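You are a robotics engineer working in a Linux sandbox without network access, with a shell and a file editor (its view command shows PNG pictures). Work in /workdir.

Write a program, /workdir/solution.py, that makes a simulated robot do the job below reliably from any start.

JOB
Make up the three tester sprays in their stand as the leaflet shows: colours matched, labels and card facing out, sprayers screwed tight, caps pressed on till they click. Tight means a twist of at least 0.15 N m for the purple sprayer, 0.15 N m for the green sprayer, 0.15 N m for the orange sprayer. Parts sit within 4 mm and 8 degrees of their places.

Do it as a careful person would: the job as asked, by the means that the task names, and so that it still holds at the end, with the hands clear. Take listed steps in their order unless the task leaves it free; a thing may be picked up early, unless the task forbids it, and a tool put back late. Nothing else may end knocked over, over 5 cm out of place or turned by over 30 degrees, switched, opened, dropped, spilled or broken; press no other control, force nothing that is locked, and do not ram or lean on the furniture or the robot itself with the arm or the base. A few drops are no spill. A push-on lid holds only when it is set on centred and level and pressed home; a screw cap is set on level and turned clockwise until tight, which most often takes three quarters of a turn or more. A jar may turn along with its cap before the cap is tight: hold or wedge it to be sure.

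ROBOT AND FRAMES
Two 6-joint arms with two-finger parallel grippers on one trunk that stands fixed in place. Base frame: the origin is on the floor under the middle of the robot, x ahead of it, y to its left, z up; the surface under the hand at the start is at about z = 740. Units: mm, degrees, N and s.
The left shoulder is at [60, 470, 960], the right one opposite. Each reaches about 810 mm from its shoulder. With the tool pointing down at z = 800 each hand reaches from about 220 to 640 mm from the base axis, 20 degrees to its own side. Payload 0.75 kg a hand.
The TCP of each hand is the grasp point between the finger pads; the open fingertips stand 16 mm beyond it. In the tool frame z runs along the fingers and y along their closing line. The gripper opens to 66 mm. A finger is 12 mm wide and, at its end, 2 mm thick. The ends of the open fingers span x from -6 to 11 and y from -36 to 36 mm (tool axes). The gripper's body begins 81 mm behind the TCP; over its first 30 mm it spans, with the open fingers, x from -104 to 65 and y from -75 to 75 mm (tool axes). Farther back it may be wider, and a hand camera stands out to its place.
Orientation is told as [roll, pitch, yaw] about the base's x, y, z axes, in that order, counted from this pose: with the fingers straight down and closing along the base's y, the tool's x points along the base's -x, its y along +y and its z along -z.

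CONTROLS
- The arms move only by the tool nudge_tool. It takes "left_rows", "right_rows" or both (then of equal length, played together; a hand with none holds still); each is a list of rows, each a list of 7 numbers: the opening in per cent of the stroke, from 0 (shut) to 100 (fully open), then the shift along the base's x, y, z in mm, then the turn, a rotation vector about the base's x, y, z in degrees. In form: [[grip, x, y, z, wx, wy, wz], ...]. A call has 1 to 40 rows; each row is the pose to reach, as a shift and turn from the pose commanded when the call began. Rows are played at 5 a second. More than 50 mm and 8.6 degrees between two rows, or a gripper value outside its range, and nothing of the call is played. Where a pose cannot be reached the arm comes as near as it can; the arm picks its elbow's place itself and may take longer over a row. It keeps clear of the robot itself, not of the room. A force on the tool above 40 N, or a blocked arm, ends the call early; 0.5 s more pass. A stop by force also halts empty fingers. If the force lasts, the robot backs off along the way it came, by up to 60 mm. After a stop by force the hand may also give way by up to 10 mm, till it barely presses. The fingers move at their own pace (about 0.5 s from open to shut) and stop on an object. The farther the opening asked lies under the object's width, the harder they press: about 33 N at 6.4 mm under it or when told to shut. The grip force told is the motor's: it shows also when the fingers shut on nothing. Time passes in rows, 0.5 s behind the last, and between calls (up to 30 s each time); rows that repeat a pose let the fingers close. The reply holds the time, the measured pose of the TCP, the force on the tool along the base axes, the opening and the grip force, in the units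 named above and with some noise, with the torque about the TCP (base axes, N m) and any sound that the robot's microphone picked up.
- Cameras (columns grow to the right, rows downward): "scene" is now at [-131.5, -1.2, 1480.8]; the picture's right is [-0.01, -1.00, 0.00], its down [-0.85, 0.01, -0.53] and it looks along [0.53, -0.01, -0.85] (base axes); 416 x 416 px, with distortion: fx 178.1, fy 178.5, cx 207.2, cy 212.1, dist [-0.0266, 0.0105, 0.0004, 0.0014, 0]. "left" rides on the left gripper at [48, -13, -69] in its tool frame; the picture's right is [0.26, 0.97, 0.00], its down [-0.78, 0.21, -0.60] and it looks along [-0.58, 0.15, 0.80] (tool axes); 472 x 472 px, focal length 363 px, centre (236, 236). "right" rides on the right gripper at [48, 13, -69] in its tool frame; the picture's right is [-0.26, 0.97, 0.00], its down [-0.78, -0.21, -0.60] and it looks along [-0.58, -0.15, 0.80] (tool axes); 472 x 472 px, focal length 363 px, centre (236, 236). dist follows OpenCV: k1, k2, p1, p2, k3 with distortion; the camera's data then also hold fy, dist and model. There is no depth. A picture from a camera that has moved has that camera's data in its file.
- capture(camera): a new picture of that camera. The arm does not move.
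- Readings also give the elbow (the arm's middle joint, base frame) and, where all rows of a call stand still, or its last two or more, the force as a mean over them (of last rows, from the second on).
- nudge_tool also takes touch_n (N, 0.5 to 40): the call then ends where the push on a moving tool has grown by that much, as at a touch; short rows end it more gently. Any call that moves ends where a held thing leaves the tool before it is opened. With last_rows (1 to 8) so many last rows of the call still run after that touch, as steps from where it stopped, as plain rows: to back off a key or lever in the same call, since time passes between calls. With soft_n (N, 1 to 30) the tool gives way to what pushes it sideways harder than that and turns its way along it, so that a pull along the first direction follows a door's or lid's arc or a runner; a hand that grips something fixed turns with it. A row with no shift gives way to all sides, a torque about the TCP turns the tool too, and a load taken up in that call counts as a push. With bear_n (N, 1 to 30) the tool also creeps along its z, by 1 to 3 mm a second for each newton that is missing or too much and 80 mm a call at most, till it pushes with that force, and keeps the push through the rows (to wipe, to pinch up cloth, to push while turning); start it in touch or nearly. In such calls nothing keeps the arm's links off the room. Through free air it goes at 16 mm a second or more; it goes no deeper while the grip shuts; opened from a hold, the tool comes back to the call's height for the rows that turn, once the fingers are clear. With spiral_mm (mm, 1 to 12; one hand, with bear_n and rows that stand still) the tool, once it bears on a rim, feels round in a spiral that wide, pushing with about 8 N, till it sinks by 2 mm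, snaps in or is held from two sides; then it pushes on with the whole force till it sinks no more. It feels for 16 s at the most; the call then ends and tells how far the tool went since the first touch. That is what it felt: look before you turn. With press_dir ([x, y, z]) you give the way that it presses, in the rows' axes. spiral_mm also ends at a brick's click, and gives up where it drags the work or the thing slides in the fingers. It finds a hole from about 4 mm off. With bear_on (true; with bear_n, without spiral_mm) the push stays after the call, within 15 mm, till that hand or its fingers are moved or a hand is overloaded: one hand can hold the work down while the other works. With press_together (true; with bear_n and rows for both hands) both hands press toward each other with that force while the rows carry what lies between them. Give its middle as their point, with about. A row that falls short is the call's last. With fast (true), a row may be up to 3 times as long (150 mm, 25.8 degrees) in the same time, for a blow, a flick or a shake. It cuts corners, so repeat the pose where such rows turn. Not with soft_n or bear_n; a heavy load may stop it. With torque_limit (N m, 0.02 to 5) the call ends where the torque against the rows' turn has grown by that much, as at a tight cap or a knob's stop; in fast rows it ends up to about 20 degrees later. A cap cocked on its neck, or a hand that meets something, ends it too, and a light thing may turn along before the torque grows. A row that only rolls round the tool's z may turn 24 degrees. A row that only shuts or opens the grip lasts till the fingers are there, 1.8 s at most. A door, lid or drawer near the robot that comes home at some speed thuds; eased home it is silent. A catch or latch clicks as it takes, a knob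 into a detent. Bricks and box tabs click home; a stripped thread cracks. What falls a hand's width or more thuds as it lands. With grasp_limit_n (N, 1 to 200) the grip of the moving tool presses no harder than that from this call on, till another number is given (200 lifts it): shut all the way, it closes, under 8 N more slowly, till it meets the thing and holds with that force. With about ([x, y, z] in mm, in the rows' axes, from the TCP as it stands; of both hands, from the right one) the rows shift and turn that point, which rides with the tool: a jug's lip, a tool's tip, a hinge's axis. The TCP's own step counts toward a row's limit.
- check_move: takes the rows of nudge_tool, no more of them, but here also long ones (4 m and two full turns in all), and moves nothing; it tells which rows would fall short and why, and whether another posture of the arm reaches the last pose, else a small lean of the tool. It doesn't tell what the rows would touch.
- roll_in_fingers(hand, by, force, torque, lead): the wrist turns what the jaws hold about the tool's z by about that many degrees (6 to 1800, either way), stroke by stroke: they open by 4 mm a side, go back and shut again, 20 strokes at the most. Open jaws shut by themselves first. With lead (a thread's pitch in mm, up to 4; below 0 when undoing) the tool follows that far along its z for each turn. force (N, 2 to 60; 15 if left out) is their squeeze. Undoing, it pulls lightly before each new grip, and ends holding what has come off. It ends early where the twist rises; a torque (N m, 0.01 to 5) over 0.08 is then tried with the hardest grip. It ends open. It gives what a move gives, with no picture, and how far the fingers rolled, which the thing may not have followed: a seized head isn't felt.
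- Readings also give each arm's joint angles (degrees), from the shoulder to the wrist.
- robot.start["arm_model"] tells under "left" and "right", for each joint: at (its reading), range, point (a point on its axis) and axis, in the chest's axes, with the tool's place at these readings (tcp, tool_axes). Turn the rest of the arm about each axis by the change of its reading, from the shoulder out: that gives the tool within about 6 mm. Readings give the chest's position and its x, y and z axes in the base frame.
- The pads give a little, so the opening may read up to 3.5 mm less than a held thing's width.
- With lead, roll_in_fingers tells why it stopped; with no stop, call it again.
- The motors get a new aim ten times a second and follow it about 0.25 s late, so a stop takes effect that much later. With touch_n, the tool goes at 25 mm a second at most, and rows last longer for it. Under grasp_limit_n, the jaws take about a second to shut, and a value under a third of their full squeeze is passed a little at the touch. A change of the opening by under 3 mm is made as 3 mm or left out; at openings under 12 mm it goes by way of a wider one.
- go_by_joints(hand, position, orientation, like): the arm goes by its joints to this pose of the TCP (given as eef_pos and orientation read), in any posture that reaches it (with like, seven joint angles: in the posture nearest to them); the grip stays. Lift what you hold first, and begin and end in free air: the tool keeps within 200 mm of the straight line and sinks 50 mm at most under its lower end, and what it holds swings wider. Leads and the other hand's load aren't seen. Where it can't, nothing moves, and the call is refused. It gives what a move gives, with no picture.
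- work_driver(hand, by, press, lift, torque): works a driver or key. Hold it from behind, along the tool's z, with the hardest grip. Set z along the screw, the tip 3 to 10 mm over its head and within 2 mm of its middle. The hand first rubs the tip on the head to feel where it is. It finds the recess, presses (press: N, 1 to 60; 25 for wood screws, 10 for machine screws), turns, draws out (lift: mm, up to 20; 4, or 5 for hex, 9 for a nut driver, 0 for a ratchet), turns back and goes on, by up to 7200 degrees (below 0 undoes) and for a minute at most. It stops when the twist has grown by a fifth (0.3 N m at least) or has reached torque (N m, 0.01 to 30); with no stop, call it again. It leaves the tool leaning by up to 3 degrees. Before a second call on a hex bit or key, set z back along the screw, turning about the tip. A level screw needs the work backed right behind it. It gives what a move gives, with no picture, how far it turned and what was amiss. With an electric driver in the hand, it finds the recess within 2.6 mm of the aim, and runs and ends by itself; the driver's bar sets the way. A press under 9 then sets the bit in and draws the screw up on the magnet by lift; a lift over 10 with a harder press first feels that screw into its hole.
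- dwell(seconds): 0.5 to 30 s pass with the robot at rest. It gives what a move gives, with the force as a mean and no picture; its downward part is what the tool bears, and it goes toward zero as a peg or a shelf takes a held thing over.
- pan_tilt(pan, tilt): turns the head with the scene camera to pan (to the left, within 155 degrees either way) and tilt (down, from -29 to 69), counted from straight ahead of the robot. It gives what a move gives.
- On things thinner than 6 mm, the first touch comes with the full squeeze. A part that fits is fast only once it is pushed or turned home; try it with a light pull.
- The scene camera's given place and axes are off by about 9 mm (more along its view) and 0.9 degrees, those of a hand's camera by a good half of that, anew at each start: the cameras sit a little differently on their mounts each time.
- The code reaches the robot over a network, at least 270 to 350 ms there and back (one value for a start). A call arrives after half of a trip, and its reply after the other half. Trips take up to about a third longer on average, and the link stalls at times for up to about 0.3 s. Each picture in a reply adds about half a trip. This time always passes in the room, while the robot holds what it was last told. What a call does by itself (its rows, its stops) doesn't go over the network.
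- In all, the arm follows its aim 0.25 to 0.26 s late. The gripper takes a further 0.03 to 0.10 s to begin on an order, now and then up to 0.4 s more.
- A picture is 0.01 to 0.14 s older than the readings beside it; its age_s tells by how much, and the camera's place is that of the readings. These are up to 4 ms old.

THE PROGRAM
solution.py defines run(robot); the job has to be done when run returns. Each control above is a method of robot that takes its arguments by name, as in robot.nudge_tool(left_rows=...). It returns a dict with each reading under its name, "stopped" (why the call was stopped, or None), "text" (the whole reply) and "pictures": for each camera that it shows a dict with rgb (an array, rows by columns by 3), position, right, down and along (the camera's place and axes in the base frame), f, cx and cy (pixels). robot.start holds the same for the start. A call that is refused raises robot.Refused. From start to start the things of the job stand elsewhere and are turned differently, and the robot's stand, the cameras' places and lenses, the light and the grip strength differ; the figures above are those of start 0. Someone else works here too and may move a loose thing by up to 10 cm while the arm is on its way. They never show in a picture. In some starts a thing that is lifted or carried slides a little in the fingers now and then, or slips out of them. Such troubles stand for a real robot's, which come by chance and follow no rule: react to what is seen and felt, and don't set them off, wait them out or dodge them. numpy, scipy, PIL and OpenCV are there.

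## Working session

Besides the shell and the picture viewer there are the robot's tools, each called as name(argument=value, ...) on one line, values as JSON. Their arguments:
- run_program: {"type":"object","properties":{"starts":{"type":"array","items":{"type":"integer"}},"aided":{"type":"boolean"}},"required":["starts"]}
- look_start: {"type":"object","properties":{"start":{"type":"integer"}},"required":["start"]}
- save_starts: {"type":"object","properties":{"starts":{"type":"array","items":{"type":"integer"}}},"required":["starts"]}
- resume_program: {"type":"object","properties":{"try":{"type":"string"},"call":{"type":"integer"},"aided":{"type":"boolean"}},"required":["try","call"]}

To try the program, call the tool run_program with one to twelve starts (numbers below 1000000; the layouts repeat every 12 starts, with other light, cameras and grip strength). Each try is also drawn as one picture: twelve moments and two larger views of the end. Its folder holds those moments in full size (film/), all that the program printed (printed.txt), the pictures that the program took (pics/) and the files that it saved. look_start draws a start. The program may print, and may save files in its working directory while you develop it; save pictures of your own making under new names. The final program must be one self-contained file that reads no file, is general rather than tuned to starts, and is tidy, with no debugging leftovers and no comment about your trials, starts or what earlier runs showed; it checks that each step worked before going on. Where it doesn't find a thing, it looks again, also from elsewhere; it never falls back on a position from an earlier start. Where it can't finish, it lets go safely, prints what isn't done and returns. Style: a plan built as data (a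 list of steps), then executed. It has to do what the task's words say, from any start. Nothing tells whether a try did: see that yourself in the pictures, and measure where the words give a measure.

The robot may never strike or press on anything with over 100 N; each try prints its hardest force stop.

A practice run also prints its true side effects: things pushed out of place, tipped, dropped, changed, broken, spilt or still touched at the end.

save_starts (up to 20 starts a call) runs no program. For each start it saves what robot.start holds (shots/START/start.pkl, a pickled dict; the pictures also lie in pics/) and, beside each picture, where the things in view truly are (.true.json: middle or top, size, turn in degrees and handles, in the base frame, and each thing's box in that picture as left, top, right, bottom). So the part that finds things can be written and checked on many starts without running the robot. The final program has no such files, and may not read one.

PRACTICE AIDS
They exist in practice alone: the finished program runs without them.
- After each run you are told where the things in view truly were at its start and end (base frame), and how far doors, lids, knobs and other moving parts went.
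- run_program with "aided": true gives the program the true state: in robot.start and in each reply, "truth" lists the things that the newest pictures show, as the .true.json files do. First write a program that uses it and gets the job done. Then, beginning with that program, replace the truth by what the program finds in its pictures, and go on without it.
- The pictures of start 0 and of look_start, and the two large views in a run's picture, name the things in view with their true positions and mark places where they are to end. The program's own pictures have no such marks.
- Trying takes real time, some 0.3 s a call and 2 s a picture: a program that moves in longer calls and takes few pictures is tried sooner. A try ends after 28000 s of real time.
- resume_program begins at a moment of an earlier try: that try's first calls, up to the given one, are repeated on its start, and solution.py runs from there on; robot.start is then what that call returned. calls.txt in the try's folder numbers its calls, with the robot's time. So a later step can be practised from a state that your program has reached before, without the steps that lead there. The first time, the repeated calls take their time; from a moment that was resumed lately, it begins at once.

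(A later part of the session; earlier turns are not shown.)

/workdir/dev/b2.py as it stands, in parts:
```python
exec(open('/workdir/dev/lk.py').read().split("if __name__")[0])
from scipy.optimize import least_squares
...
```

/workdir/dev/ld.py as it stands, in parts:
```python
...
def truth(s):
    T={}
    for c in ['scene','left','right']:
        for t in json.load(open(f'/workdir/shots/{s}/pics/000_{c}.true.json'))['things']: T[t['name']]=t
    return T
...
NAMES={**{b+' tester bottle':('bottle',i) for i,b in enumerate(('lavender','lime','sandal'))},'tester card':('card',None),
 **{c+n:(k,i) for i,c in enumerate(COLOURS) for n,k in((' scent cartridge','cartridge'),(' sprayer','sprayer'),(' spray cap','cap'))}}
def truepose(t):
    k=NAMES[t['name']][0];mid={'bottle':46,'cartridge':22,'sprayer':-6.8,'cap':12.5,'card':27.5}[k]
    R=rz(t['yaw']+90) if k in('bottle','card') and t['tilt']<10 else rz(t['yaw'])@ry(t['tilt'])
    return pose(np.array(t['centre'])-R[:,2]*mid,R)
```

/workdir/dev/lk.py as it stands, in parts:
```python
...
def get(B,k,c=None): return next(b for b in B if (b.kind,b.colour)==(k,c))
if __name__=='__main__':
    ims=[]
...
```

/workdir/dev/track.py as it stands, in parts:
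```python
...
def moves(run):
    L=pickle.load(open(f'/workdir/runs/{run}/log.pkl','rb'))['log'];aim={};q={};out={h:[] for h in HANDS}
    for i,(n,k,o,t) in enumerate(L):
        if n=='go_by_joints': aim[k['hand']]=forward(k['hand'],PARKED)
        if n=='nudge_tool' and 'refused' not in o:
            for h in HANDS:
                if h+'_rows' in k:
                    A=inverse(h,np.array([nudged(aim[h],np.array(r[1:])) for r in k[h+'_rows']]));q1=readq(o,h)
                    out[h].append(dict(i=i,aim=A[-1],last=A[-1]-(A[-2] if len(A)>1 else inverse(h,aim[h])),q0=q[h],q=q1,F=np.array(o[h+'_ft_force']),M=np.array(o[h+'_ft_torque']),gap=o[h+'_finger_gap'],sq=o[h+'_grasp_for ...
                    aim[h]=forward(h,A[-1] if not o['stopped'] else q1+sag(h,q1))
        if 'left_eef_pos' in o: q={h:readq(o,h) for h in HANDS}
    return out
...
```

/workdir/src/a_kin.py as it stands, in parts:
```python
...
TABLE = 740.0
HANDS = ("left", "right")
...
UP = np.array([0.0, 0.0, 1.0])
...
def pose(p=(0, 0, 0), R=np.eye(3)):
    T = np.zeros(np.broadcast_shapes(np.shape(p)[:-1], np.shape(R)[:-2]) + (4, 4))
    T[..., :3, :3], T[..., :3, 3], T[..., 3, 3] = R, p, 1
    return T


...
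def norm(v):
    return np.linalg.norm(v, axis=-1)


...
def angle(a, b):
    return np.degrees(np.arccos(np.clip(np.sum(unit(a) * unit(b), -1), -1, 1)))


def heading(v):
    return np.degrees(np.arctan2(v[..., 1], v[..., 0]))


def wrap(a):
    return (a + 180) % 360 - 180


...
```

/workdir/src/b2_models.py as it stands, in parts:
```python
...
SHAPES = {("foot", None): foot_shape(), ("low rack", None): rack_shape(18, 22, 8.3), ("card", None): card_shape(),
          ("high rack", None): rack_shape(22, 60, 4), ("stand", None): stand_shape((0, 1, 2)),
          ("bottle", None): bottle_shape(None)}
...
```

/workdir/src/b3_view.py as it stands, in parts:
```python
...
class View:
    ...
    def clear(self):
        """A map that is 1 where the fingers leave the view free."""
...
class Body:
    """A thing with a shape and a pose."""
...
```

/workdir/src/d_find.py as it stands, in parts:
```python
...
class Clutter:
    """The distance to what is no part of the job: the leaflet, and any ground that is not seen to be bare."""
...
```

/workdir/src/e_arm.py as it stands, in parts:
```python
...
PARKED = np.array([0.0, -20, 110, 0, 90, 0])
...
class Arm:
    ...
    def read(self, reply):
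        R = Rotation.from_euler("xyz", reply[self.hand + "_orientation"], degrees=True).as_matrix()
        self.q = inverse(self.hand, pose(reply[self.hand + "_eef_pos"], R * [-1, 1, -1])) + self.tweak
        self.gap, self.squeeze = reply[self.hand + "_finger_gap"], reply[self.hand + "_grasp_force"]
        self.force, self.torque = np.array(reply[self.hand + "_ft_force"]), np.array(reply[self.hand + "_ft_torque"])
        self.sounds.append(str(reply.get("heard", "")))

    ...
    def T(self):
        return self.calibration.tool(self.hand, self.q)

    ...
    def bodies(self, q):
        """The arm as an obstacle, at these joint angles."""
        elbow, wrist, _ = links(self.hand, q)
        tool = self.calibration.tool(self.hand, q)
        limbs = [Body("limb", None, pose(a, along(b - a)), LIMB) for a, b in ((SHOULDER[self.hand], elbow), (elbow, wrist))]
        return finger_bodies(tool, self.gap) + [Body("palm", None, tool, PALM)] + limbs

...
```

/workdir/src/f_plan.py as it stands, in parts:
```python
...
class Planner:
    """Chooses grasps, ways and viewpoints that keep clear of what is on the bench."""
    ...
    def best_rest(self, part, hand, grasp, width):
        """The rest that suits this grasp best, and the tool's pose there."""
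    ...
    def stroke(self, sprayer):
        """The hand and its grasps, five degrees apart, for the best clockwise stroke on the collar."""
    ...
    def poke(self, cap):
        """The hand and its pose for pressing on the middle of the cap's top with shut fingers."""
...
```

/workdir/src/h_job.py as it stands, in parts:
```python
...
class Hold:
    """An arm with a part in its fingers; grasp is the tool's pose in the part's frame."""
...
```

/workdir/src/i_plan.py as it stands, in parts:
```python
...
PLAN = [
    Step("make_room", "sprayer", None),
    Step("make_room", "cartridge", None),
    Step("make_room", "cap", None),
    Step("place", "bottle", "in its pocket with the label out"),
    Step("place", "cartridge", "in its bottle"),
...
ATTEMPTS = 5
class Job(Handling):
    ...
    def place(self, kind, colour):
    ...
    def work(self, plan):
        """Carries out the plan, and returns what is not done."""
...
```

run_program(starts=[48,49,50,51,52,53,54,55,56,57,58,59], aided=true)

```text
start 48: the program ran to its end; ended at 112 s after 55 calls; force stops 0; side effects: none; picture: runs/016_start48/film.png
truly, at the start (base frame, mm): lavender tester bottle middle [491.0, 128.0, 786.0], turned -134.0 degrees; purple scent cartridge middle [634.0, -178.0, 762.0], turned -17.0 degrees; lime tester bottle middle [613.0, 231.0, 786.0], turned 11.0 degrees; green scent cartridge middle [434.0, -248.0, 762.0], turned 145.0 degrees; sandal tester bottle middle [399.0, 222.0, 786.0], turned 84.0 degrees; orange scent cartridge middle [649.0, 50.0, 762.0], turned -148.0 degrees; tester card middle [449.0, -60.0, 772.0], turned -90.0 degrees; purple sprayer middle [381.0, -147.0, 756.0], turned -90.0 degrees; purple spray cap middle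 [428.0, 46.0, 752.0], turned -85.0 degrees; green sprayer middle [506.0, -419.0, 756.0], turned 109.0 degrees; green spray cap middle [332.0, 37.0, 752.0], turned 60.0 degrees; orange sprayer middle [481.0, -164.0, 756.0], turned -145.0 degrees; orange spray cap middle [311.0, -34.0, 752.0], turned -178.0 degrees; trial floor cleaner bottle middle [465.0, 360.0, 813.0], turned -55.0 degrees
truly, at the end (base frame, mm): lavender tester bottle middle [491.0, 128.0, 786.0], turned -134.0 degrees; lime tester bottle middle [613.0, 231.0, 786.0], turned 11.0 degrees; green scent cartridge middle [434.0, -248.0, 762.0], turned 145.0 degrees; sandal tester bottle middle [399.0, 222.0, 786.0], turned 84.0 degrees; orange scent cartridge middle [649.0, 50.0, 762.0], turned -148.0 degrees; tester card middle [449.0, -60.0, 772.0], turned -90.0 degrees; purple sprayer middle [381.0, -147.0, 756.0], turned -90.0 degrees; purple spray cap middle [428.0, 46.0, 752.0], turned -85.0 degrees; green sprayer middle [506.0, -419.0, 756.0], turned 109.0 degrees; green spray cap middle [332.0, 37.0, 752.0], turned 60.0 degrees; orange sprayer middle [481.0, -164.0, 756.0], turned -145.0 degrees; orange spray cap middle [311.0, -34.0, 752.0], turned -178.0 degrees; trial floor cleaner bottle middle [465.0, 360.0, 813.0], turned -55.0 degrees; trial toilet cleaner price card middle [452.0, 492.0, 770.0], turned -90.0 degrees; trial floor cleaner price card middle [452.0, 584.0, 770.0], turned -90.0 degrees; trial bathroom cleaner bottle middle [545.0, 360.0, 813.0], turned 80.0 degrees
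UNDONE [] setbacks 0

start 49: the program ran to its end; ended at 109 s after 55 calls; force stops 0; side effects: none; picture: runs/016_start49/film.png
truly, at the start (base frame, mm): lavender tester bottle middle [610.0, 178.0, 786.0], turned -99.0 degrees; purple scent cartridge middle [389.0, 5.0, 762.0], turned 111.0 degrees; lime tester bottle middle [452.0, 224.0, 786.0], turned -125.0 degrees; green scent cartridge middle [332.0, -119.0, 762.0], turned -30.0 degrees; sandal tester bottle middle [529.0, 141.0, 786.0], turned -134.0 degrees; orange scent cartridge middle [611.0, -398.0, 762.0], turned 72.0 degrees; tester card middle [449.0, -60.0, 772.0], turned -90.0 degrees; purple sprayer middle [641.0, -269.0, 756.0], turned 26.0 degrees; purple spray cap middle [455.0, -150.0, 752.0], turned 111.0 degrees; green sprayer middle [498.0, -386.0, 756.0], turned 143.0 degrees; green spray cap middle [685.0, 229.0, 752.0], turned -114.0 degrees; orange sprayer middle [564.0, -76.0, 783.0], turned 83.0 degrees; orange spray cap middle [444.0, -204.0, 752.0], turned -27.0 degrees; trial floor cleaner bottle middle [465.0, 360.0, 813.0], turned -55.0 degrees
truly, at the end (base frame, mm): lavender tester bottle middle [610.0, 178.0, 786.0], turned -99.0 degrees; purple scent cartridge middle [389.0, 5.0, 762.0], turned 111.0 degrees; lime tester bottle middle [452.0, 224.0, 786.0], turned -125.0 degrees; green scent cartridge middle [332.0, -119.0, 762.0], turned -30.0 degrees; sandal tester bottle middle [529.0, 141.0, 786.0], turned -134.0 degrees; orange scent cartridge middle [611.0, -398.0, 762.0], turned 72.0 degrees; tester card middle [449.0, -60.0, 772.0], turned -90.0 degrees; purple sprayer middle [641.0, -269.0, 756.0], turned 26.0 degrees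; purple spray cap middle [455.0, -150.0, 752.0], turned 111.0 degrees; green sprayer middle [498.0, -386.0, 756.0], turned 143.0 degrees; green spray cap middle [685.0, 229.0, 752.0], turned -114.0 degrees; orange sprayer middle [564.0, -76.0, 783.0], turned 83.0 degrees; orange spray cap middle [444.0, -204.0, 752.0], turned -27.0 degrees; trial floor cleaner bottle middle [465.0, 360.0, 813.0], turned -55.0 degrees; trial toilet cleaner price card middle [452.0, 492.0, 770.0], turned -90.0 degrees; trial floor cleaner price card middle [452.0, 584.0, 770.0], turned -90.0 degrees
UNDONE [] setbacks 0

start 50: the program ran to its end; ended at 111 s after 55 calls; force stops 0; side effects: none; picture: runs/016_start50/film.png
truly, at the start (base frame, mm): lavender tester bottle middle [520.0, 157.0, 786.0], turned 71.0 degrees; purple scent cartridge middle [404.0, -147.0, 762.0], turned 154.0 degrees; lime tester bottle middle [604.0, 134.0, 786.0], turned 86.0 degrees; green scent cartridge middle [656.0, -155.0, 762.0], turned 81.0 degrees; sandal tester bottle middle [417.0, 142.0, 786.0], turned 108.0 degrees; orange scent cartridge middle [510.0, -390.0, 762.0], turned -168.0 degrees; tester card middle [449.0, -60.0, 772.0], turned -90.0 degrees; purple sprayer middle [478.0, -201.0, 756.0], turned 148.0 degrees; purple spray cap middle [360.0, -40.0, 752.0], turned 103.0 degrees; green sprayer middle [675.0, -352.0, 756.0], turned -125.0 degrees; green spray cap middle [493.0, 57.0, 752.0], turned 172.0 degrees; orange sprayer middle [360.0, -95.0, 756.0], turned 179.0 degrees; orange spray cap middle [372.0, 45.0, 752.0], turned -164.0 degrees; trial floor cleaner bottle middle [465.0, 360.0, 813.0], turned -55.0 degrees; trial bathroom cleaner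 bottle middle [545.0, 360.0, 813.0], turned 80.0 degrees; trial toilet cleaner bottle middle [630.0, 356.0, 815.0], turned -115.0 degrees
truly, at the end (base frame, mm): lavender tester bottle middle [520.0, 157.0, 786.0], turned 71.0 degrees; purple scent cartridge middle [404.0, -147.0, 762.0], turned 154.0 degrees; lime tester bottle middle [604.0, 134.0, 786.0], turned 86.0 degrees; green scent cartridge middle [656.0, -155.0, 762.0], turned 81.0 degrees; sandal tester bottle middle [417.0, 142.0, 786.0], turned 108.0 degrees; orange scent cartridge middle [510.0, -390.0, 762.0], turned -168.0 degrees; tester card middle [449.0, -60.0, 772.0], turned -90.0 degrees; purple sprayer middle [478.0, -201.0, 756.0], turned 148.0 degrees; purple spray cap middle [360.0, -40.0, 752.0], turned 103.0 degrees; green sprayer middle [675.0, -352.0, 756.0], turned -125.0 degrees; green spray cap middle [493.0, 57.0, 752.0], turned 172.0 degrees; orange sprayer middle [360.0, -95.0, 756.0], turned 179.0 degrees; orange spray cap middle [372.0, 45.0, 752.0], turned -164.0 degrees; trial floor cleaner bottle middle [465.0, 360.0, 813.0], turned -55.0 degrees; trial toilet cleaner price card middle [452.0, 492.0, 770.0], turned -90.0 degrees; trial floor cleaner price card middle [452.0, 584.0, 770.0], turned -90.0 degrees
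UNDONE [] setbacks 0

start 51: the program ran to its end; ended at 109 s after 55 calls; force stops 0; side effects: none; picture: runs/016_start51/film.png
truly, at the start (base frame, mm): lavender tester bottle middle [304.0, -175.0, 786.0], turned -141.0 degrees; purple scent cartridge middle [488.0, 48.0, 762.0], turned -64.0 degrees; lime tester bottle middle [603.0, 8.0, 786.0], turned 102.0 degrees; green scent cartridge middle [620.0, -269.0, 762.0], turned -64.0 degrees; sandal tester bottle middle [326.0, -46.0, 786.0], turned 67.0 degrees; orange scent cartridge middle [301.0, -273.0, 762.0], turned -111.0 degrees; tester card middle [399.0, -110.0, 772.0], turned -90.0 degrees; purple sprayer middle [416.0, -230.0, 756.0], turned -16.0 degrees; purple spray cap middle [579.0, 101.0, 752.0], turned 89.0 degrees; green sprayer middle [666.0, -175.0, 776.0], turned 136.0 degrees; green spray cap middle [405.0, 25.0, 752.0], turned 118.0 degrees; orange sprayer middle [601.0, -142.0, 756.0], turned 153.0 degrees; orange spray cap middle [395.0, 112.0, 752.0], turned 129.0 degrees; trial floor cleaner bottle middle [415.0, 310.0, 813.0], turned -55.0 degrees; trial bathroom cleaner bottle middle [495.0, 310.0, 813.0], turned 80.0 degrees; trial toilet cleaner bottle middle [580.0, 306.0, 815.0], turned -115.0 degrees
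truly, at the end (base frame, mm): lavender tester bottle middle [304.0, -175.0, 786.0], turned -141.0 degrees; purple scent cartridge middle [488.0, 48.0, 762.0], turned -64.0 degrees; lime tester bottle middle [603.0, 8.0, 786.0], turned 102.0 degrees; sandal tester bottle middle [326.0, -46.0, 786.0], turned 67.0 degrees; orange scent cartridge middle [301.0, -273.0, 762.0], turned -111.0 degrees; tester card middle [399.0, -110.0, 772.0], turned -90.0 degrees; purple sprayer middle [416.0, -230.0, 756.0], turned -16.0 degrees; purple spray cap middle [579.0, 101.0, 752.0], turned 89.0 degrees; green sprayer middle [666.0, -175.0, 776.0], turned 136.0 degrees; green spray cap middle [405.0, 25.0, 752.0], turned 118.0 degrees; orange spray cap middle [395.0, 112.0, 752.0], turned 129.0 degrees; trial toilet cleaner price card middle [402.0, 442.0, 770.0], turned -90.0 degrees; trial floor cleaner price card middle [402.0, 534.0, 770.0], turned -90.0 degrees; trial floor cleaner bottle middle [415.0, 310.0, 813.0], turned -55.0 degrees; trial bathroom cleaner price card middle [402.0, 626.0, 770.0], turned -90.0 degrees; trial bathroom cleaner bottle middle [495.0, 310.0, 813.0], turned 80.0 degrees
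UNDONE [] setbacks 0

start 52: the program ran to its end; ended at 112 s after 55 calls; force stops 0; side effects: none; picture: runs/016_start52/film.png
truly, at the start (base frame, mm): lavender tester bottle middle [473.0, 133.0, 786.0], turned -168.0 degrees; purple scent cartridge middle [319.0, -49.0, 762.0], turned -128.0 degrees; lime tester bottle middle [694.0, 225.0, 786.0], turned -108.0 degrees; green scent cartridge middle [600.0, -317.0, 762.0], turned 22.0 degrees; sandal tester bottle middle [581.0, 72.0, 786.0], turned 106.0 degrees; orange scent cartridge middle [572.0, -197.0, 749.0], turned -97.0 degrees; tester card middle [399.0, -60.0, 772.0], turned -90.0 degrees; purple sprayer middle [399.0, -155.0, 756.0], turned -2.0 degrees; purple spray cap middle [326.0, 43.0, 752.0], turned -103.0 degrees; green sprayer middle [518.0, -206.0, 760.0], turned -37.0 degrees; green spray cap middle [461.0, 225.0, 752.0], turned 156.0 degrees; orange sprayer middle [484.0, -23.0, 781.0], turned 90.0 degrees; orange spray cap middle [514.0, 242.0, 752.0], turned 163.0 degrees; trial floor cleaner bottle middle [415.0, 360.0, 813.0], turned -55.0 degrees; trial bathroom cleaner bottle middle [495.0, 360.0, 813.0], turned 80.0 degrees; trial toilet cleaner bottle middle [580.0, 356.0, 815.0], turned -115.0 degrees
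truly, at the end (base frame, mm): lavender tester bottle middle [473.0, 133.0, 786.0], turned -168.0 degrees; purple scent cartridge middle [319.0, -49.0, 762.0], turned -128.0 degrees; lime tester bottle middle [694.0, 225.0, 786.0], turned -108.0 degrees; sandal tester bottle middle [581.0, 72.0, 786.0], turned 106.0 degrees; orange scent cartridge middle [572.0, -197.0, 749.0], turned -97.0 degrees; tester card middle [399.0, -60.0, 772.0], turned -90.0 degrees; purple sprayer middle [399.0, -155.0, 756.0], turned -2.0 degrees; purple spray cap middle [326.0, 43.0, 752.0], turned -103.0 degrees; green sprayer middle [518.0, -206.0, 760.0], turned -37.0 degrees; green spray cap middle [461.0, 225.0, 752.0], turned 156.0 degrees; orange sprayer middle [484.0, -23.0, 781.0], turned 90.0 degrees; orange spray cap middle [514.0, 242.0, 752.0], turned 163.0 degrees; trial floor cleaner bottle middle [415.0, 360.0, 813.0], turned -55.0 degrees; trial toilet cleaner price card middle [402.0, 492.0, 770.0], turned -90.0 degrees; trial floor cleaner price card middle [402.0, 584.0, 770.0], turned -90.0 degrees; trial bathroom cleaner bottle middle [495.0, 360.0, 813.0], turned 80.0 degrees
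UNDONE [] setbacks 0

start 53: the program ran to its end; ended at 113 s after 55 calls; force stops 0; side effects: none; picture: runs/016_start53/film.png
truly, at the start (base frame, mm): lavender tester bottle middle [360.0, -48.0, 786.0], turned 97.0 degrees; purple scent cartridge middle [450.0, -151.0, 762.0], turned 91.0 degrees; lime tester bottle middle [683.0, 261.0, 786.0], turned -129.0 degrees; green scent cartridge middle [580.0, -204.0, 749.0], turned 166.0 degrees; sandal tester bottle middle [512.0, 101.0, 786.0], turned -86.0 degrees; orange scent cartridge middle [612.0, 92.0, 762.0], turned -60.0 degrees; tester card middle [449.0, -60.0, 772.0], turned -90.0 degrees; purple sprayer middle [354.0, -219.0, 756.0], turned 32.0 degrees; purple spray cap middle [545.0, 186.0, 752.0], turned 142.0 degrees; green sprayer middle [586.0, -352.0, 793.0], turned 170.0 degrees; green spray cap middle [482.0, 229.0, 752.0], turned 112.0 degrees; orange sprayer middle [381.0, -333.0, 756.0], turned -56.0 degrees; orange spray cap middle [459.0, 128.0, 752.0], turned -179.0 degrees; trial floor cleaner bottle middle [465.0, 360.0, 813.0], turned -55.0 degrees; trial bathroom cleaner bottle middle [545.0, 360.0, 813.0], turned 80.0 degrees
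truly, at the end (base frame, mm): lavender tester bottle middle [360.0, -48.0, 786.0], turned 97.0 degrees; purple scent cartridge middle [450.0, -151.0, 762.0], turned 91.0 degrees; lime tester bottle middle [683.0, 261.0, 786.0], turned -129.0 degrees; green scent cartridge middle [580.0, -204.0, 749.0], turned 166.0 degrees; sandal tester bottle middle [512.0, 101.0, 786.0], turned -86.0 degrees; orange scent cartridge middle [612.0, 92.0, 762.0], turned -60.0 degrees; tester card middle [449.0, -60.0, 772.0], turned -90.0 degrees; purple sprayer middle [354.0, -219.0, 756.0], turned 32.0 degrees; purple spray cap middle [545.0, 186.0, 752.0], turned 142.0 degrees; green sprayer middle [586.0, -352.0, 793.0], turned 170.0 degrees; green spray cap middle [482.0, 229.0, 752.0], turned 112.0 degrees; orange sprayer middle [381.0, -333.0, 756.0], turned -56.0 degrees; orange spray cap middle [459.0, 128.0, 752.0], turned -179.0 degrees; trial floor cleaner bottle middle [465.0, 360.0, 813.0], turned -55.0 degrees; trial toilet cleaner price card middle [452.0, 492.0, 770.0], turned -90.0 degrees; trial floor cleaner price card middle [452.0, 584.0, 770.0], turned -90.0 degrees
UNDONE [] setbacks 0

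start 54: the program ran to its end; ended at 115 s after 55 calls; force stops 0; side effects: none; picture: runs/016_start54/film.png
truly, at the start (base frame, mm): lavender tester bottle middle [381.0, 191.0, 786.0], turned 25.0 degrees; purple scent cartridge middle [585.0, -221.0, 762.0], turned 88.0 degrees; lime tester bottle middle [762.0, 279.0, 786.0], turned 96.0 degrees; green scent cartridge middle [498.0, -126.0, 762.0], turned 38.0 degrees; sandal tester bottle middle [530.0, 173.0, 786.0], turned -146.0 degrees; orange scent cartridge middle [416.0, -163.0, 762.0], turned 42.0 degrees; tester card middle [449.0, -60.0, 772.0], turned -90.0 degrees; purple sprayer middle [650.0, -117.0, 756.0], turned -90.0 degrees; purple spray cap middle [424.0, 72.0, 752.0], turned 37.0 degrees; green sprayer middle [408.0, -320.0, 756.0], turned -102.0 degrees; green spray cap middle [353.0, -99.0, 752.0], turned -156.0 degrees; orange sprayer middle [348.0, -41.0, 756.0], turned -8.0 degrees; orange spray cap middle [478.0, 258.0, 752.0], turned 7.0 degrees; trial floor cleaner bottle middle [465.0, 360.0, 813.0], turned -55.0 degrees; trial bathroom cleaner bottle middle [545.0, 360.0, 813.0], turned 80.0 degrees
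truly, at the end (base frame, mm): lavender tester bottle middle [381.0, 191.0, 786.0], turned 25.0 degrees; purple scent cartridge middle [585.0, -221.0, 762.0], turned 88.0 degrees; lime tester bottle middle [762.0, 279.0, 786.0], turned 96.0 degrees; green scent cartridge middle [498.0, -126.0, 762.0], turned 38.0 degrees; sandal tester bottle middle [530.0, 173.0, 786.0], turned -146.0 degrees; orange scent cartridge middle [416.0, -163.0, 762.0], turned 42.0 degrees; tester card middle [449.0, -60.0, 772.0], turned -90.0 degrees; purple sprayer middle [650.0, -117.0, 756.0], turned -90.0 degrees; purple spray cap middle [424.0, 72.0, 752.0], turned 37.0 degrees; green sprayer middle [408.0, -320.0, 756.0], turned -102.0 degrees; green spray cap middle [353.0, -99.0, 752.0], turned -156.0 degrees; orange sprayer middle [348.0, -41.0, 756.0], turned -8.0 degrees; orange spray cap middle [478.0, 258.0, 752.0], turned 7.0 degrees; trial floor cleaner bottle middle [465.0, 360.0, 813.0], turned -55.0 degrees; trial toilet cleaner price card middle [452.0, 492.0, 770.0], turned -90.0 degrees; trial floor cleaner price card middle [452.0, 584.0, 770.0], turned -90.0 degrees
UNDONE [] setbacks 0

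start 55: the program ran to its end; ended at 109 s after 55 calls; force stops 0; side effects: none; picture: runs/016_start55/film.png
truly, at the start (base frame, mm): lavender tester bottle middle [369.0, 46.0, 786.0], turned -32.0 degrees; purple scent cartridge middle [394.0, -193.0, 762.0], turned 143.0 degrees; lime tester bottle middle [639.0, -10.0, 786.0], turned 17.0 degrees; green scent cartridge middle [476.0, -400.0, 762.0], turned -148.0 degrees; sandal tester bottle middle [528.0, 124.0, 786.0], turned -5.0 degrees; orange scent cartridge middle [659.0, -439.0, 762.0], turned -54.0 degrees; tester card middle [449.0, -60.0, 772.0], turned -90.0 degrees; purple sprayer middle [391.0, -367.0, 756.0], turned 91.0 degrees; purple spray cap middle [508.0, 260.0, 752.0], turned 11.0 degrees; green sprayer middle [306.0, -221.0, 756.0], turned -42.0 degrees; green spray cap middle [498.0, -157.0, 752.0], turned 163.0 degrees; orange sprayer middle [442.0, -302.0, 756.0], turned -78.0 degrees; orange spray cap middle [658.0, 222.0, 752.0], turned 68.0 degrees; trial floor cleaner bottle middle [465.0, 360.0, 813.0], turned -55.0 degrees
truly, at the end (base frame, mm): lavender tester bottle middle [369.0, 46.0, 786.0], turned -32.0 degrees; purple scent cartridge middle [394.0, -193.0, 762.0], turned 143.0 degrees; lime tester bottle middle [639.0, -10.0, 786.0], turned 17.0 degrees; green scent cartridge middle [476.0, -400.0, 762.0], turned -148.0 degrees; sandal tester bottle middle [528.0, 124.0, 786.0], turned -5.0 degrees; orange scent cartridge middle [659.0, -439.0, 762.0], turned -54.0 degrees; tester card middle [449.0, -60.0, 772.0], turned -90.0 degrees; purple sprayer middle [391.0, -367.0, 756.0], turned 91.0 degrees; purple spray cap middle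 [508.0, 260.0, 752.0], turned 11.0 degrees; green sprayer middle [306.0, -221.0, 756.0], turned -42.0 degrees; green spray cap middle [498.0, -157.0, 752.0], turned 163.0 degrees; orange sprayer middle [442.0, -302.0, 756.0], turned -78.0 degrees; orange spray cap middle [658.0, 222.0, 752.0], turned 68.0 degrees; trial floor cleaner bottle middle [465.0, 360.0, 813.0], turned -55.0 degrees; trial toilet cleaner price card middle [452.0, 492.0, 770.0], turned -90.0 degrees; trial floor cleaner price card middle [452.0, 584.0, 770.0], turned -90.0 degrees
UNDONE [] setbacks 0

start 56: the program ran to its end; ended at 112 s after 55 calls; force stops 0; side effects: none; picture: runs/016_start56/film.png
truly, at the start (base frame, mm): lavender tester bottle middle [444.0, 36.0, 786.0], turned 50.0 degrees; purple scent cartridge middle [595.0, -115.0, 762.0], turned 96.0 degrees; lime tester bottle middle [677.0, 45.0, 786.0], turned -15.0 degrees; green scent cartridge middle [386.0, -333.0, 762.0], turned 26.0 degrees; sandal tester bottle middle [562.0, 97.0, 786.0], turned -100.0 degrees; orange scent cartridge middle [444.0, -255.0, 762.0], turned 127.0 degrees; tester card middle [399.0, -210.0, 772.0], turned -90.0 degrees; purple sprayer middle [590.0, -373.0, 756.0], turned -13.0 degrees; purple spray cap middle [278.0, -222.0, 752.0], turned -167.0 degrees; green sprayer middle [582.0, -330.0, 756.0], turned -18.0 degrees; green spray cap middle [359.0, -104.0, 752.0], turned 67.0 degrees; orange sprayer middle [478.0, -351.0, 756.0], turned -28.0 degrees; orange spray cap middle [291.0, -150.0, 752.0], turned 0.0 degrees; trial floor cleaner bottle middle [415.0, 210.0, 813.0], turned -55.0 degrees; trial bathroom cleaner bottle middle [495.0,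 210.0, 813.0], turned 80.0 degrees; trial toilet cleaner bottle middle [580.0, 206.0, 815.0], turned -115.0 degrees
truly, at the end (base frame, mm): lavender tester bottle middle [444.0, 36.0, 786.0], turned 50.0 degrees; purple scent cartridge middle [595.0, -115.0, 762.0], turned 96.0 degrees; lime tester bottle middle [677.0, 45.0, 786.0], turned -15.0 degrees; green scent cartridge middle [386.0, -333.0, 762.0], turned 26.0 degrees; sandal tester bottle middle [562.0, 97.0, 786.0], turned -100.0 degrees; orange scent cartridge middle [444.0, -255.0, 762.0], turned 127.0 degrees; tester card middle [399.0, -210.0, 772.0], turned -90.0 degrees; purple sprayer middle [590.0, -373.0, 756.0], turned -13.0 degrees; purple spray cap middle [278.0, -222.0, 752.0], turned -167.0 degrees; green sprayer middle [582.0, -330.0, 756.0], turned -18.0 degrees; green spray cap middle [359.0, -104.0, 752.0], turned 67.0 degrees; orange sprayer middle [478.0, -351.0, 756.0], turned -28.0 degrees; orange spray cap middle [291.0, -150.0, 752.0], turned 0.0 degrees; trial floor cleaner price card middle [402.0, 434.0, 770.0], turned -90.0 degrees; trial bathroom cleaner price card middle [402.0, 526.0, 770.0], turned -90.0 degrees; trial toilet cleaner price card middle [402.0, 342.0, 770.0], turned -90.0 degrees
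UNDONE [] setbacks 0

start 57: the program ran to its end; ended at 114 s after 55 calls; force stops 0; side effects: none; picture: runs/016_start57/film.png
truly, at the start (base frame, mm): lavender tester bottle middle [321.0, 213.0, 786.0], turned 33.0 degrees; purple scent cartridge middle [526.0, -186.0, 749.0], turned 96.0 degrees; lime tester bottle middle [624.0, 130.0, 786.0], turned 51.0 degrees; green scent cartridge middle [489.0, -122.0, 762.0], turned -174.0 degrees; sandal tester bottle middle [347.0, 45.0, 786.0], turned 126.0 degrees; orange scent cartridge middle [401.0, -280.0, 762.0], turned 113.0 degrees; tester card middle [449.0, -60.0, 772.0], turned -90.0 degrees; purple sprayer middle [642.0, -176.0, 756.0], turned -68.0 degrees; purple spray cap middle [518.0, 187.0, 752.0], turned -179.0 degrees; green sprayer middle [408.0, -145.0, 756.0], turned 67.0 degrees; green spray cap middle [511.0, 132.0, 752.0], turned -11.0 degrees; orange sprayer middle [677.0, -332.0, 756.0], turned -147.0 degrees; orange spray cap middle [448.0, 52.0, 752.0], turned -131.0 degrees; trial floor cleaner bottle middle [465.0, 360.0, 813.0], turned -55.0 degrees; trial bathroom cleaner bottle middle [545.0, 360.0, 813.0], turned 80.0 degrees; trial toilet cleaner bottle middle [630.0, 356.0, 815.0], turned -115.0 degrees
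truly, at the end (base frame, mm): lavender tester bottle middle [321.0, 213.0, 786.0], turned 33.0 degrees; purple scent cartridge middle [526.0, -186.0, 749.0], turned 96.0 degrees; lime tester bottle middle [624.0, 130.0, 786.0], turned 51.0 degrees; green scent cartridge middle [489.0, -122.0, 762.0], turned -174.0 degrees; sandal tester bottle middle [347.0, 45.0, 786.0], turned 126.0 degrees; orange scent cartridge middle [401.0, -280.0, 762.0], turned 113.0 degrees; tester card middle [449.0, -60.0, 772.0], turned -90.0 degrees; purple sprayer middle [642.0, -176.0, 756.0], turned -68.0 degrees; purple spray cap middle [518.0, 187.0, 752.0], turned -179.0 degrees; green sprayer middle [408.0, -145.0, 756.0], turned 67.0 degrees; green spray cap middle [511.0, 132.0, 752.0], turned -11.0 degrees; orange sprayer middle [677.0, -332.0, 756.0], turned -147.0 degrees; orange spray cap middle [448.0, 52.0, 752.0], turned -131.0 degrees; trial floor cleaner bottle middle [465.0, 360.0, 813.0], turned -55.0 degrees; trial toilet cleaner price card middle [452.0, 492.0, 770.0], turned -90.0 degrees; trial floor cleaner price card middle [452.0, 584.0, 770.0], turned -90.0 degrees
UNDONE [] setbacks 0

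start 58: the program ran to its end; ended at 109 s after 55 calls; force stops 0; side effects: none; picture: runs/016_start58/film.png
truly, at the start (base frame, mm): lavender tester bottle middle [517.0, 216.0, 786.0], turned -34.0 degrees; purple scent cartridge middle [588.0, -397.0, 762.0], turned -92.0 degrees; lime tester bottle middle [506.0, 123.0, 786.0], turned 4.0 degrees; green scent cartridge middle [426.0, -418.0, 762.0], turned 90.0 degrees; sandal tester bottle middle [327.0, 126.0, 786.0], turned -37.0 degrees; orange scent cartridge middle [476.0, -374.0, 762.0], turned -113.0 degrees; tester card middle [399.0, -60.0, 772.0], turned -90.0 degrees; purple sprayer middle [486.0, -194.0, 756.0], turned 175.0 degrees; purple spray cap middle [439.0, -114.0, 752.0], turned 145.0 degrees; green sprayer middle [391.0, -268.0, 756.0], turned -79.0 degrees; green spray cap middle [342.0, 16.0, 752.0], turned -104.0 degrees; orange sprayer middle [304.0, -180.0, 756.0], turned -178.0 degrees; orange spray cap middle [391.0, 211.0, 752.0], turned -177.0 degrees; trial floor cleaner bottle middle [415.0, 360.0, 813.0], turned -55.0 degrees; trial bathroom cleaner bottle middle [495.0, 360.0, 813.0], turned 80.0 degrees; tester leaflet middle [714.0, -3.0, 873.0], turned -102.0 degrees
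truly, at the end (base frame, mm): lavender tester bottle middle [517.0, 216.0, 786.0], turned -34.0 degrees; purple scent cartridge middle [588.0, -397.0, 762.0], turned -92.0 degrees; lime tester bottle middle [506.0, 123.0, 786.0], turned 4.0 degrees; green scent cartridge middle [426.0, -418.0, 762.0], turned 90.0 degrees; sandal tester bottle middle [327.0, 126.0, 786.0], turned -37.0 degrees; orange scent cartridge middle [476.0, -374.0, 762.0], turned -113.0 degrees; tester card middle [399.0, -60.0, 772.0], turned -90.0 degrees; purple sprayer middle [486.0, -194.0, 756.0], turned 175.0 degrees; purple spray cap middle [439.0, -114.0, 752.0], turned 145.0 degrees; green sprayer middle [391.0, -268.0, 756.0], turned -79.0 degrees; green spray cap middle [342.0, 16.0, 752.0], turned -104.0 degrees; orange sprayer middle [304.0, -180.0, 756.0], turned -178.0 degrees; orange spray cap middle [391.0, 211.0, 752.0], turned -177.0 degrees; trial floor cleaner bottle middle [415.0, 360.0, 813.0], turned -55.0 degrees; trial toilet cleaner price card middle [402.0, 492.0, 770.0], turned -90.0 degrees; trial floor cleaner price card middle [402.0, 584.0, 770.0], turned -90.0 degrees
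UNDONE [] setbacks 0

start 59: the program ran to its end; ended at 109 s after 55 calls; force stops 0; side effects: none; picture: runs/016_start59/film.png
truly, at the start (base frame, mm): lavender tester bottle middle [501.0, 169.0, 786.0], turned -169.0 degrees; purple scent cartridge middle [613.0, -364.0, 762.0], turned 170.0 degrees; lime tester bottle middle [544.0, 102.0, 786.0], turned -78.0 degrees; green scent cartridge middle [368.0, -270.0, 762.0], turned -115.0 degrees; sandal tester bottle middle [362.0, 68.0, 786.0], turned -142.0 degrees; tester card middle [399.0, -160.0, 772.0], turned -90.0 degrees; purple sprayer middle [482.0, -547.0, 756.0], turned 0.0 degrees; purple spray cap middle [553.0, 3.0, 752.0], turned -148.0 degrees; green sprayer middle [515.0, -316.0, 759.0], turned -112.0 degrees; orange sprayer middle [280.0, -175.0, 756.0], turned 78.0 degrees; orange spray cap middle [612.0, 142.0, 752.0], turned -108.0 degrees; trial floor cleaner bottle middle [415.0, 260.0, 813.0], turned -55.0 degrees; trial bathroom cleaner bottle middle [495.0, 260.0, 813.0], turned 80.0 degrees; trial toilet cleaner bottle middle [580.0, 256.0, 815.0], turned -115.0 degrees; trial toilet cleaner price card middle [402.0, 392.0, 770.0], turned -90.0 degrees; trial disinfectant bottle middle [665.0, 260.0, 806.0], turned -160.0 degrees
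truly, at the end (base frame, mm): lavender tester bottle middle [501.0, 169.0, 786.0], turned -169.0 degrees; purple scent cartridge middle [613.0, -364.0, 762.0], turned 170.0 degrees; lime tester bottle middle [544.0, 102.0, 786.0], turned -78.0 degrees; green scent cartridge middle [368.0, -270.0, 762.0], turned -115.0 degrees; sandal tester bottle middle [362.0, 68.0, 786.0], turned -142.0 degrees; tester card middle [399.0, -160.0, 772.0], turned -90.0 degrees; purple sprayer middle [482.0, -547.0, 756.0], turned 0.0 degrees; purple spray cap middle [553.0, 3.0, 752.0], turned -148.0 degrees; green sprayer middle [515.0, -316.0, 759.0], turned -112.0 degrees; orange sprayer middle [280.0, -175.0, 756.0], turned 78.0 degrees; orange spray cap middle [612.0, 142.0, 752.0], turned -108.0 degrees; trial floor cleaner price card middle [402.0, 484.0, 770.0], turned -90.0 degrees; trial toilet cleaner price card middle [402.0, 392.0, 770.0], turned -90.0 degrees; trial bathroom cleaner price card middle [402.0, 576.0, 770.0], turned -90.0 degrees; trial floor cleaner bottle middle [415.0, 260.0, 813.0], turned -55.0 degrees; trial disinfectant price card middle [404.0, 668.0, 770.0], turned -90.0 degrees
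UNDONE [] setbacks 0
```

```bash
cd /workdir
cat > dev/dry.py <<'EOF'
exec(open('/workdir/dev/lk.py').read().split("if __name__")[0])
import traceback
OUT=[]
def note(what,part=None,**k):
    if what=='route': OUT.append(f"{str(part)[0]}{part.kind[:3]}:{k['cost']:.0f}{k['hand'][0]}{k['lean']:.0f}"+('' if k['to'][2]>TABLE+5 and abs(k['to'][2]-755)>4 else '>'))
def snap(t): pass
def tr(p): pass
class Fake:
    start={h+k:v for h in HANDS for k,v in(('_orientation',[0,0,0]),('_eef_pos',[300,0,1000]),('_finger_gap',66),('_grasp_force',0),('_ft_force',[0,0,0]),('_ft_torque',[0,0,0]))};start['text']='';Refused=KeyError
def load(run,call=None,cls=None):
    D=pickle.load(open(f'/workdir/runs/{run}/log.pkl','rb'));S=[s for s in D['snaps'].values() if call in(None,s['call'])][0]
    j=(cls or Dry)(Fake);c=j.calibration;c.x=np.array(S['x']);j.bodies[:]=[Body(k,col,np.array(T)) for k,col,T in S['bodies']];j.stand=j.bodies[0];j.pockets=S['pockets']
    C=Clutter.__new__(Clutter);C.field=D['field'].astype(float);j.planner=Planner(c,j.bodies,C)
    for a in j.arms.values(): a.q=PARKED.copy()
    j.truth={}
    for e in D['log'][:S['call']+1]:
        for t in e[2].get('truth') or []:
            if t['name'] in NAMES: j.truth[NAMES[t['name']]]=t
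    return j
class Dry(Job):
    def take(s,part,leg): s.hold=Hold(s.arms[leg.hand],part,leg.last);s.hold.width=leg.width
    def put(s,place,wanted,holder): s.hold.part.T=place;s.hold=None
    def set_aside(s): h=s.hold;s.put(*s.planner.best_rest(h.part,h.arm.hand,h.grasp,h.width),None)
    def screw(s,k,c): p=s.place(k,c);h,g=s.planner.stroke(p);OUT.append(f'T{h[0]}{5*len(g)-5}')
    def click(s,k,c): s.planner.poke(s.place(k,c))
    def inspect(s,*a): pass
    def recover(s): s.doubted.clear()
    def park(s,a): pass
    def identify(s,b):
        (k,c),t=min(((n,t) for n,t in s.truth.items() if n[0]=='bottle'),key=lambda x:norm(b.middle-x[1]['centre']));b.colour=c;b.shape=SHAPES[k,c];b.T=pose(b.p,truepose(t)[:3,:3])
    def search(s,k,c): s.bodies.append(Body(k,c,truepose(s.truth[k,c])))
if __name__=='__main__':
  for st in sys.argv[2:]:
    j=load(f'016_start{st}');L=int(st)%12
    if sys.argv[1]=='see':
        o=[]
        for n,t in j.truth.items():
            b=j.get(*n)
            if b is None: o.append(f'MISSING {n} {t["centre"]}');continue
            e=norm(b.middle-t['centre']);a=abs(angle(b.axis,UP)-t['tilt']);y=abs(wrap(heading(b.T[:3,0])-90-t['yaw'])) if n[0] in('bottle','card') else 0
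            if e>6.5 or a>7 or y>7: o.append(f'{b} off {e:.0f} {a:.0f} {y:.0f}')
        print(L,len(j.bodies),[str(b) for b in j.bodies if b.colour is None][1:],j.pockets,o)
    else:
        OUT.clear();t=time.time();ATTEMPTS=2;u=j.work(PLAN);print(L,'%.0fs'%(time.time()-t),' '.join(OUT),u,flush=True)
EOF
python3 dev/dry.py see $(seq 48 59); (python3 dev/dry.py plan 48 49 50 51 52 53 > /tmp/d1.txt 2>&1 & python3 dev/dry.py plan 54 55 56 57 58 59 > /tmp/d2.txt 2>&1; wait); cat /tmp/d1.txt /tmp/d2.txt | cut -c1-420
```

```text
0 17 ['high rack', 'low rack', 'foot', 'card'] (0, 1, 2) []
1 17 ['high rack', 'low rack', 'foot', 'card'] (0, 1, 2) ['purple bottle off 8 0 0', 'green bottle off 8 0 3', 'green cartridge off 7 0 0', 'orange bottle off 8 0 4', 'green cap off 9 3 0']
2 17 ['high rack', 'low rack', 'foot', 'card', 'bottle'] (0, 1, 2) ['purple bottle off 7 0 2', 'purple cartridge off 10 0 0', "MISSING ('bottle', 1) [604.0, 134.0, 786.0]", 'green cartridge off 12 1 0', 'orange cartridge off 14 0 0', 'card off 9 2 1', 'purple sprayer off 10 1 0', 'purple cap off 8 1 0', 'green sprayer off 14 2 0', 'green cap off 8 1 0', 'orange sprayer off 9 1 0', 'orange cap off 7 1 0']
3 17 ['high rack', 'low rack', 'foot', 'card', 'bottle'] (0, 1, 2) ["MISSING ('bottle', 1) [603.0, 8.0, 786.0]"]
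4 17 ['high rack', 'low rack', 'foot', 'card', 'bottle'] (0, 1, 2) ['purple bottle off 7 0 0', 'green bottle off 11 1 4', 'green cartridge off 11 1 0', "MISSING ('bottle', 2) [581.0, 72.0, 786.0]", 'orange cartridge off 9 15 0', 'purple sprayer off 7 0 0', 'green sprayer off 9 1 0', 'green cap off 7 2 0', 'orange sprayer off 7 0 0', 'orange cap off 8 2 0']
5 16 ['high rack', 'low rack', 'foot', 'card', 'bottle'] (0, 1, 2) ["MISSING ('bottle', 1) [683.0, 261.0, 786.0]", "MISSING ('sprayer', 1) [586.0, -352.0, 793.0]"]
6 16 ['high rack', 'low rack', 'foot', 'card'] (0, 1, 2) ['purple bottle off 6 0 13', "MISSING ('bottle', 1) [762.0, 279.0, 786.0]", 'orange bottle off 6 1 8', 'orange cap off 7 2 0']
7 17 ['high rack', 'low rack', 'foot', 'card'] (0, 1, 2) []
8 17 ['high rack', 'low rack', 'foot', 'card', 'bottle'] (0, 1, 2) ["MISSING ('bottle', 0) [444.0, 36.0, 786.0]", 'purple cartridge off 8 1 0', 'green bottle off 8 0 0', 'green cartridge off 10 1 0', 'orange bottle off 7 0 2', 'orange cartridge off 9 1 0', 'card off 261 1 119', 'purple sprayer off 10 2 0', 'purple cap off 9 1 0', 'green sprayer off 9 1 0', 'green cap off 9 1 0', 'orange sprayer off 9 1 0', 'orange cap off 9 1 0']
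9 17 ['high rack', 'low rack', 'foot', 'card'] (0, 1, 2) ['purple cartridge off 9 1 0', 'green bottle off 8 0 0', 'green cartridge off 9 0 0', 'orange cartridge off 10 1 0', 'card off 8 1 1', 'purple sprayer off 10 1 0', 'purple cap off 7 1 0', 'green sprayer off 8 0 0', 'green cap off 7 1 0', 'orange sprayer off 12 1 0', 'orange cap off 7 0 0']
10 17 ['high rack', 'low rack', 'foot', 'card'] (0, 1, 2) ['purple bottle off 3 0 8', 'card off 260 2 123']
11 17 ['high rack', 'low rack', 'foot', 'card'] (0, 1, 2) ["MISSING ('bottle', 0) [501.0, 169.0, 786.0]", 'orange bottle off 172 0 26', 'card off 295 2 121']
0 15s pbot:6l30 gbot:9l50 obot:11l0> obot:6r10 pcar:9r30 gcar:8r20 ocar:18l50> ocar:8r10 pspr:8r50 Tl75 gspr:10r70 Tr100 ospr:9r70 Tr125 pcap:8l30 gcap:7r20 ocap:7r10 ccar:9r40 []
1 19s ospr:13r120> pbot:6l30 gbot:10l40 obot:11l10> obot:6r10 pcar:9l30 gcar:8r20 ocar:8r10 pspr:22r110> pspr:8l50 Tl100 gspr:17r100> gspr:8r50 Tr100 ospr:9r70 Tr125 pcap:8r30 gcap:9l40 ocap:7r10 ccar:9r40 []
2 15s pbot:12l0> pbot:7l30 gbot:12l20> gbot:6r20 obot:11l0> obot:6r10 pcar:9r30 gcar:9r30 ocar:8r10 pspr:9r60 Tl75 gspr:9r50 Tr100 ospr:9r60 Tr125 pcap:8l30 gcap:9l40 ocap:7r20 ccar:9r40 []
3 20s gspr:8r100> pbot:6r20 gbot:14l40> gbot:6r10 obot:6r0 pcar:9l30 gcar:8r20 ocar:8r0 pspr:14r80 Tr125 gspr:10l50 Tr125 ospr:25r140> ospr:9r70 Tr125 pcap:8l30 gcap:7r20 ocap:9r30 ccar:6r20 []
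4 20s ospr:8r110> pbot:6l20 gbot:10l40 obot:12l30> obot:6r10 pcar:8l20 gcar:13r10 ocar:21r100 ocar:11r60 pspr:11r70 Tl100 gspr:17r110> gspr:9r60 Tr125 ospr:9r50 Tr125 pcap:7l20 gcap:9l40 ocap:11l50 ccar:7r30 []
5 18s gspr:10r50> pbot:12r10> pbot:7l30 gbot:14l30> gbot:6r20 obot:9r50 pcar:9r30 gcar:21r80 gcar:11r70 ocar:15l30> ocar:8r10 pspr:9r70 Tl75 gspr:9r60 Tr100 ospr:8r50 Tr125 pcap:8l30 gcap:9l40 ocap:13l10> ocap:7r10 ccar:9r40 []
6 17s pspr:12r70> pbot:7l30 gbot:17l50> gbot:6r30 obot:12l10> obot:6r20 pcar:10r40 gcar:8r20 ocar:8r10 pspr:9l70 Tl75 gspr:8r50 Tr100 ospr:9r70 Tr125 pcap:8l30 gcap:7r20 ocap:13l10> ocap:7r10 ccar:10r50 []
Setback: there is no way to move the green bottle.
Setback: there is no way to move the green bottle.
Setback: what is to hold the green cartridge is not in its place.
Setback: what is to hold the green cartridge is not in its place.
Setback: what is to hold the green sprayer is not in its place.
Setback: what is to hold the green sprayer is not in its place.
Setback: what is to hold the green cap is not in its place.
Setback: what is to hold the green cap is not in its place.
7 14s pbot:7l30 gbot:infl90> obot:11l10> obot:6r20 gbot:infl90> pcar:9r40 ocar:8r20 pspr:9r60 Tl75 ospr:20r110> ospr:8r60 Tr125 pcap:8l30 ocap:15l20> ocap:7r10 ccar:9r40 ['the green bottle is not in its pocket with the label out', 'the green cartridge is not in its bottle', 'the green sprayer is not screwed tight', 'the green cap is not pressed on']
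Setback: there is no way to move the card.
Setback: there is no way to move the card.
8 23s pcar:8r20> pbot:7r20 gbot:infl90> obot:6l20> gbot:15l50> gbot:5r0 obot:7r30 pcar:8r10 gcar:8r0 ocar:8r0 pspr:14r90 Tr125 gspr:10r80 Tr125 ospr:20r90> ospr:8r50 Tr125 pcap:7r0 gcap:6r0 ocap:6r0 ccar:infl80> ccar:infl80> ['the card is not in its slot']
9 13s pbot:7l30 gbot:12l30> gbot:6r20 obot:7r10 pcar:11r40 gcar:8r20 ocar:8r10 pspr:15r70 Tl75 gspr:12r70 Tr100 ospr:24r70> ospr:8r50 Tr125 pcap:8l30 gcap:9l40 ocap:8r20 ccar:9r40 []
Setback: there is no way to move the card.
Setback: there is no way to move the card.
10 18s pbot:6l20 gbot:7l40 obot:6r20 pcar:9r30 gcar:8r10 ocar:8r10 pspr:11r70 Tl125 gspr:16r110> gspr:8l50 Tr125 ospr:9r70 Tr125 pcap:8r30 gcap:7r10 ocap:10l50 ccar:infl30> ccar:infl30> ['the card is not in its slot']
Setback: there is no way to move the green cap.
Setback: there is no way to move the green cap.
Setback: there is no way to move the card.
Setback: there is no way to move the card.
11 23s gspr:17r80> pbot:13l0> pbot:6r10 gbot:11l20> gbot:5r10 obot:11l0> obot:5r10 pcar:8r10 gcar:8r0 ocar:11r10 pspr:9r70 Tr125 gspr:9r70 Tr125 ospr:8r60 Tr125 pcap:9l40 gcap:infl170> ocap:16l40> ocap:6r0 gcap:infl170> ccar:infl80> ccar:infl80> ['the green cap is not pressed on', 'the card is not in its slot']
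```

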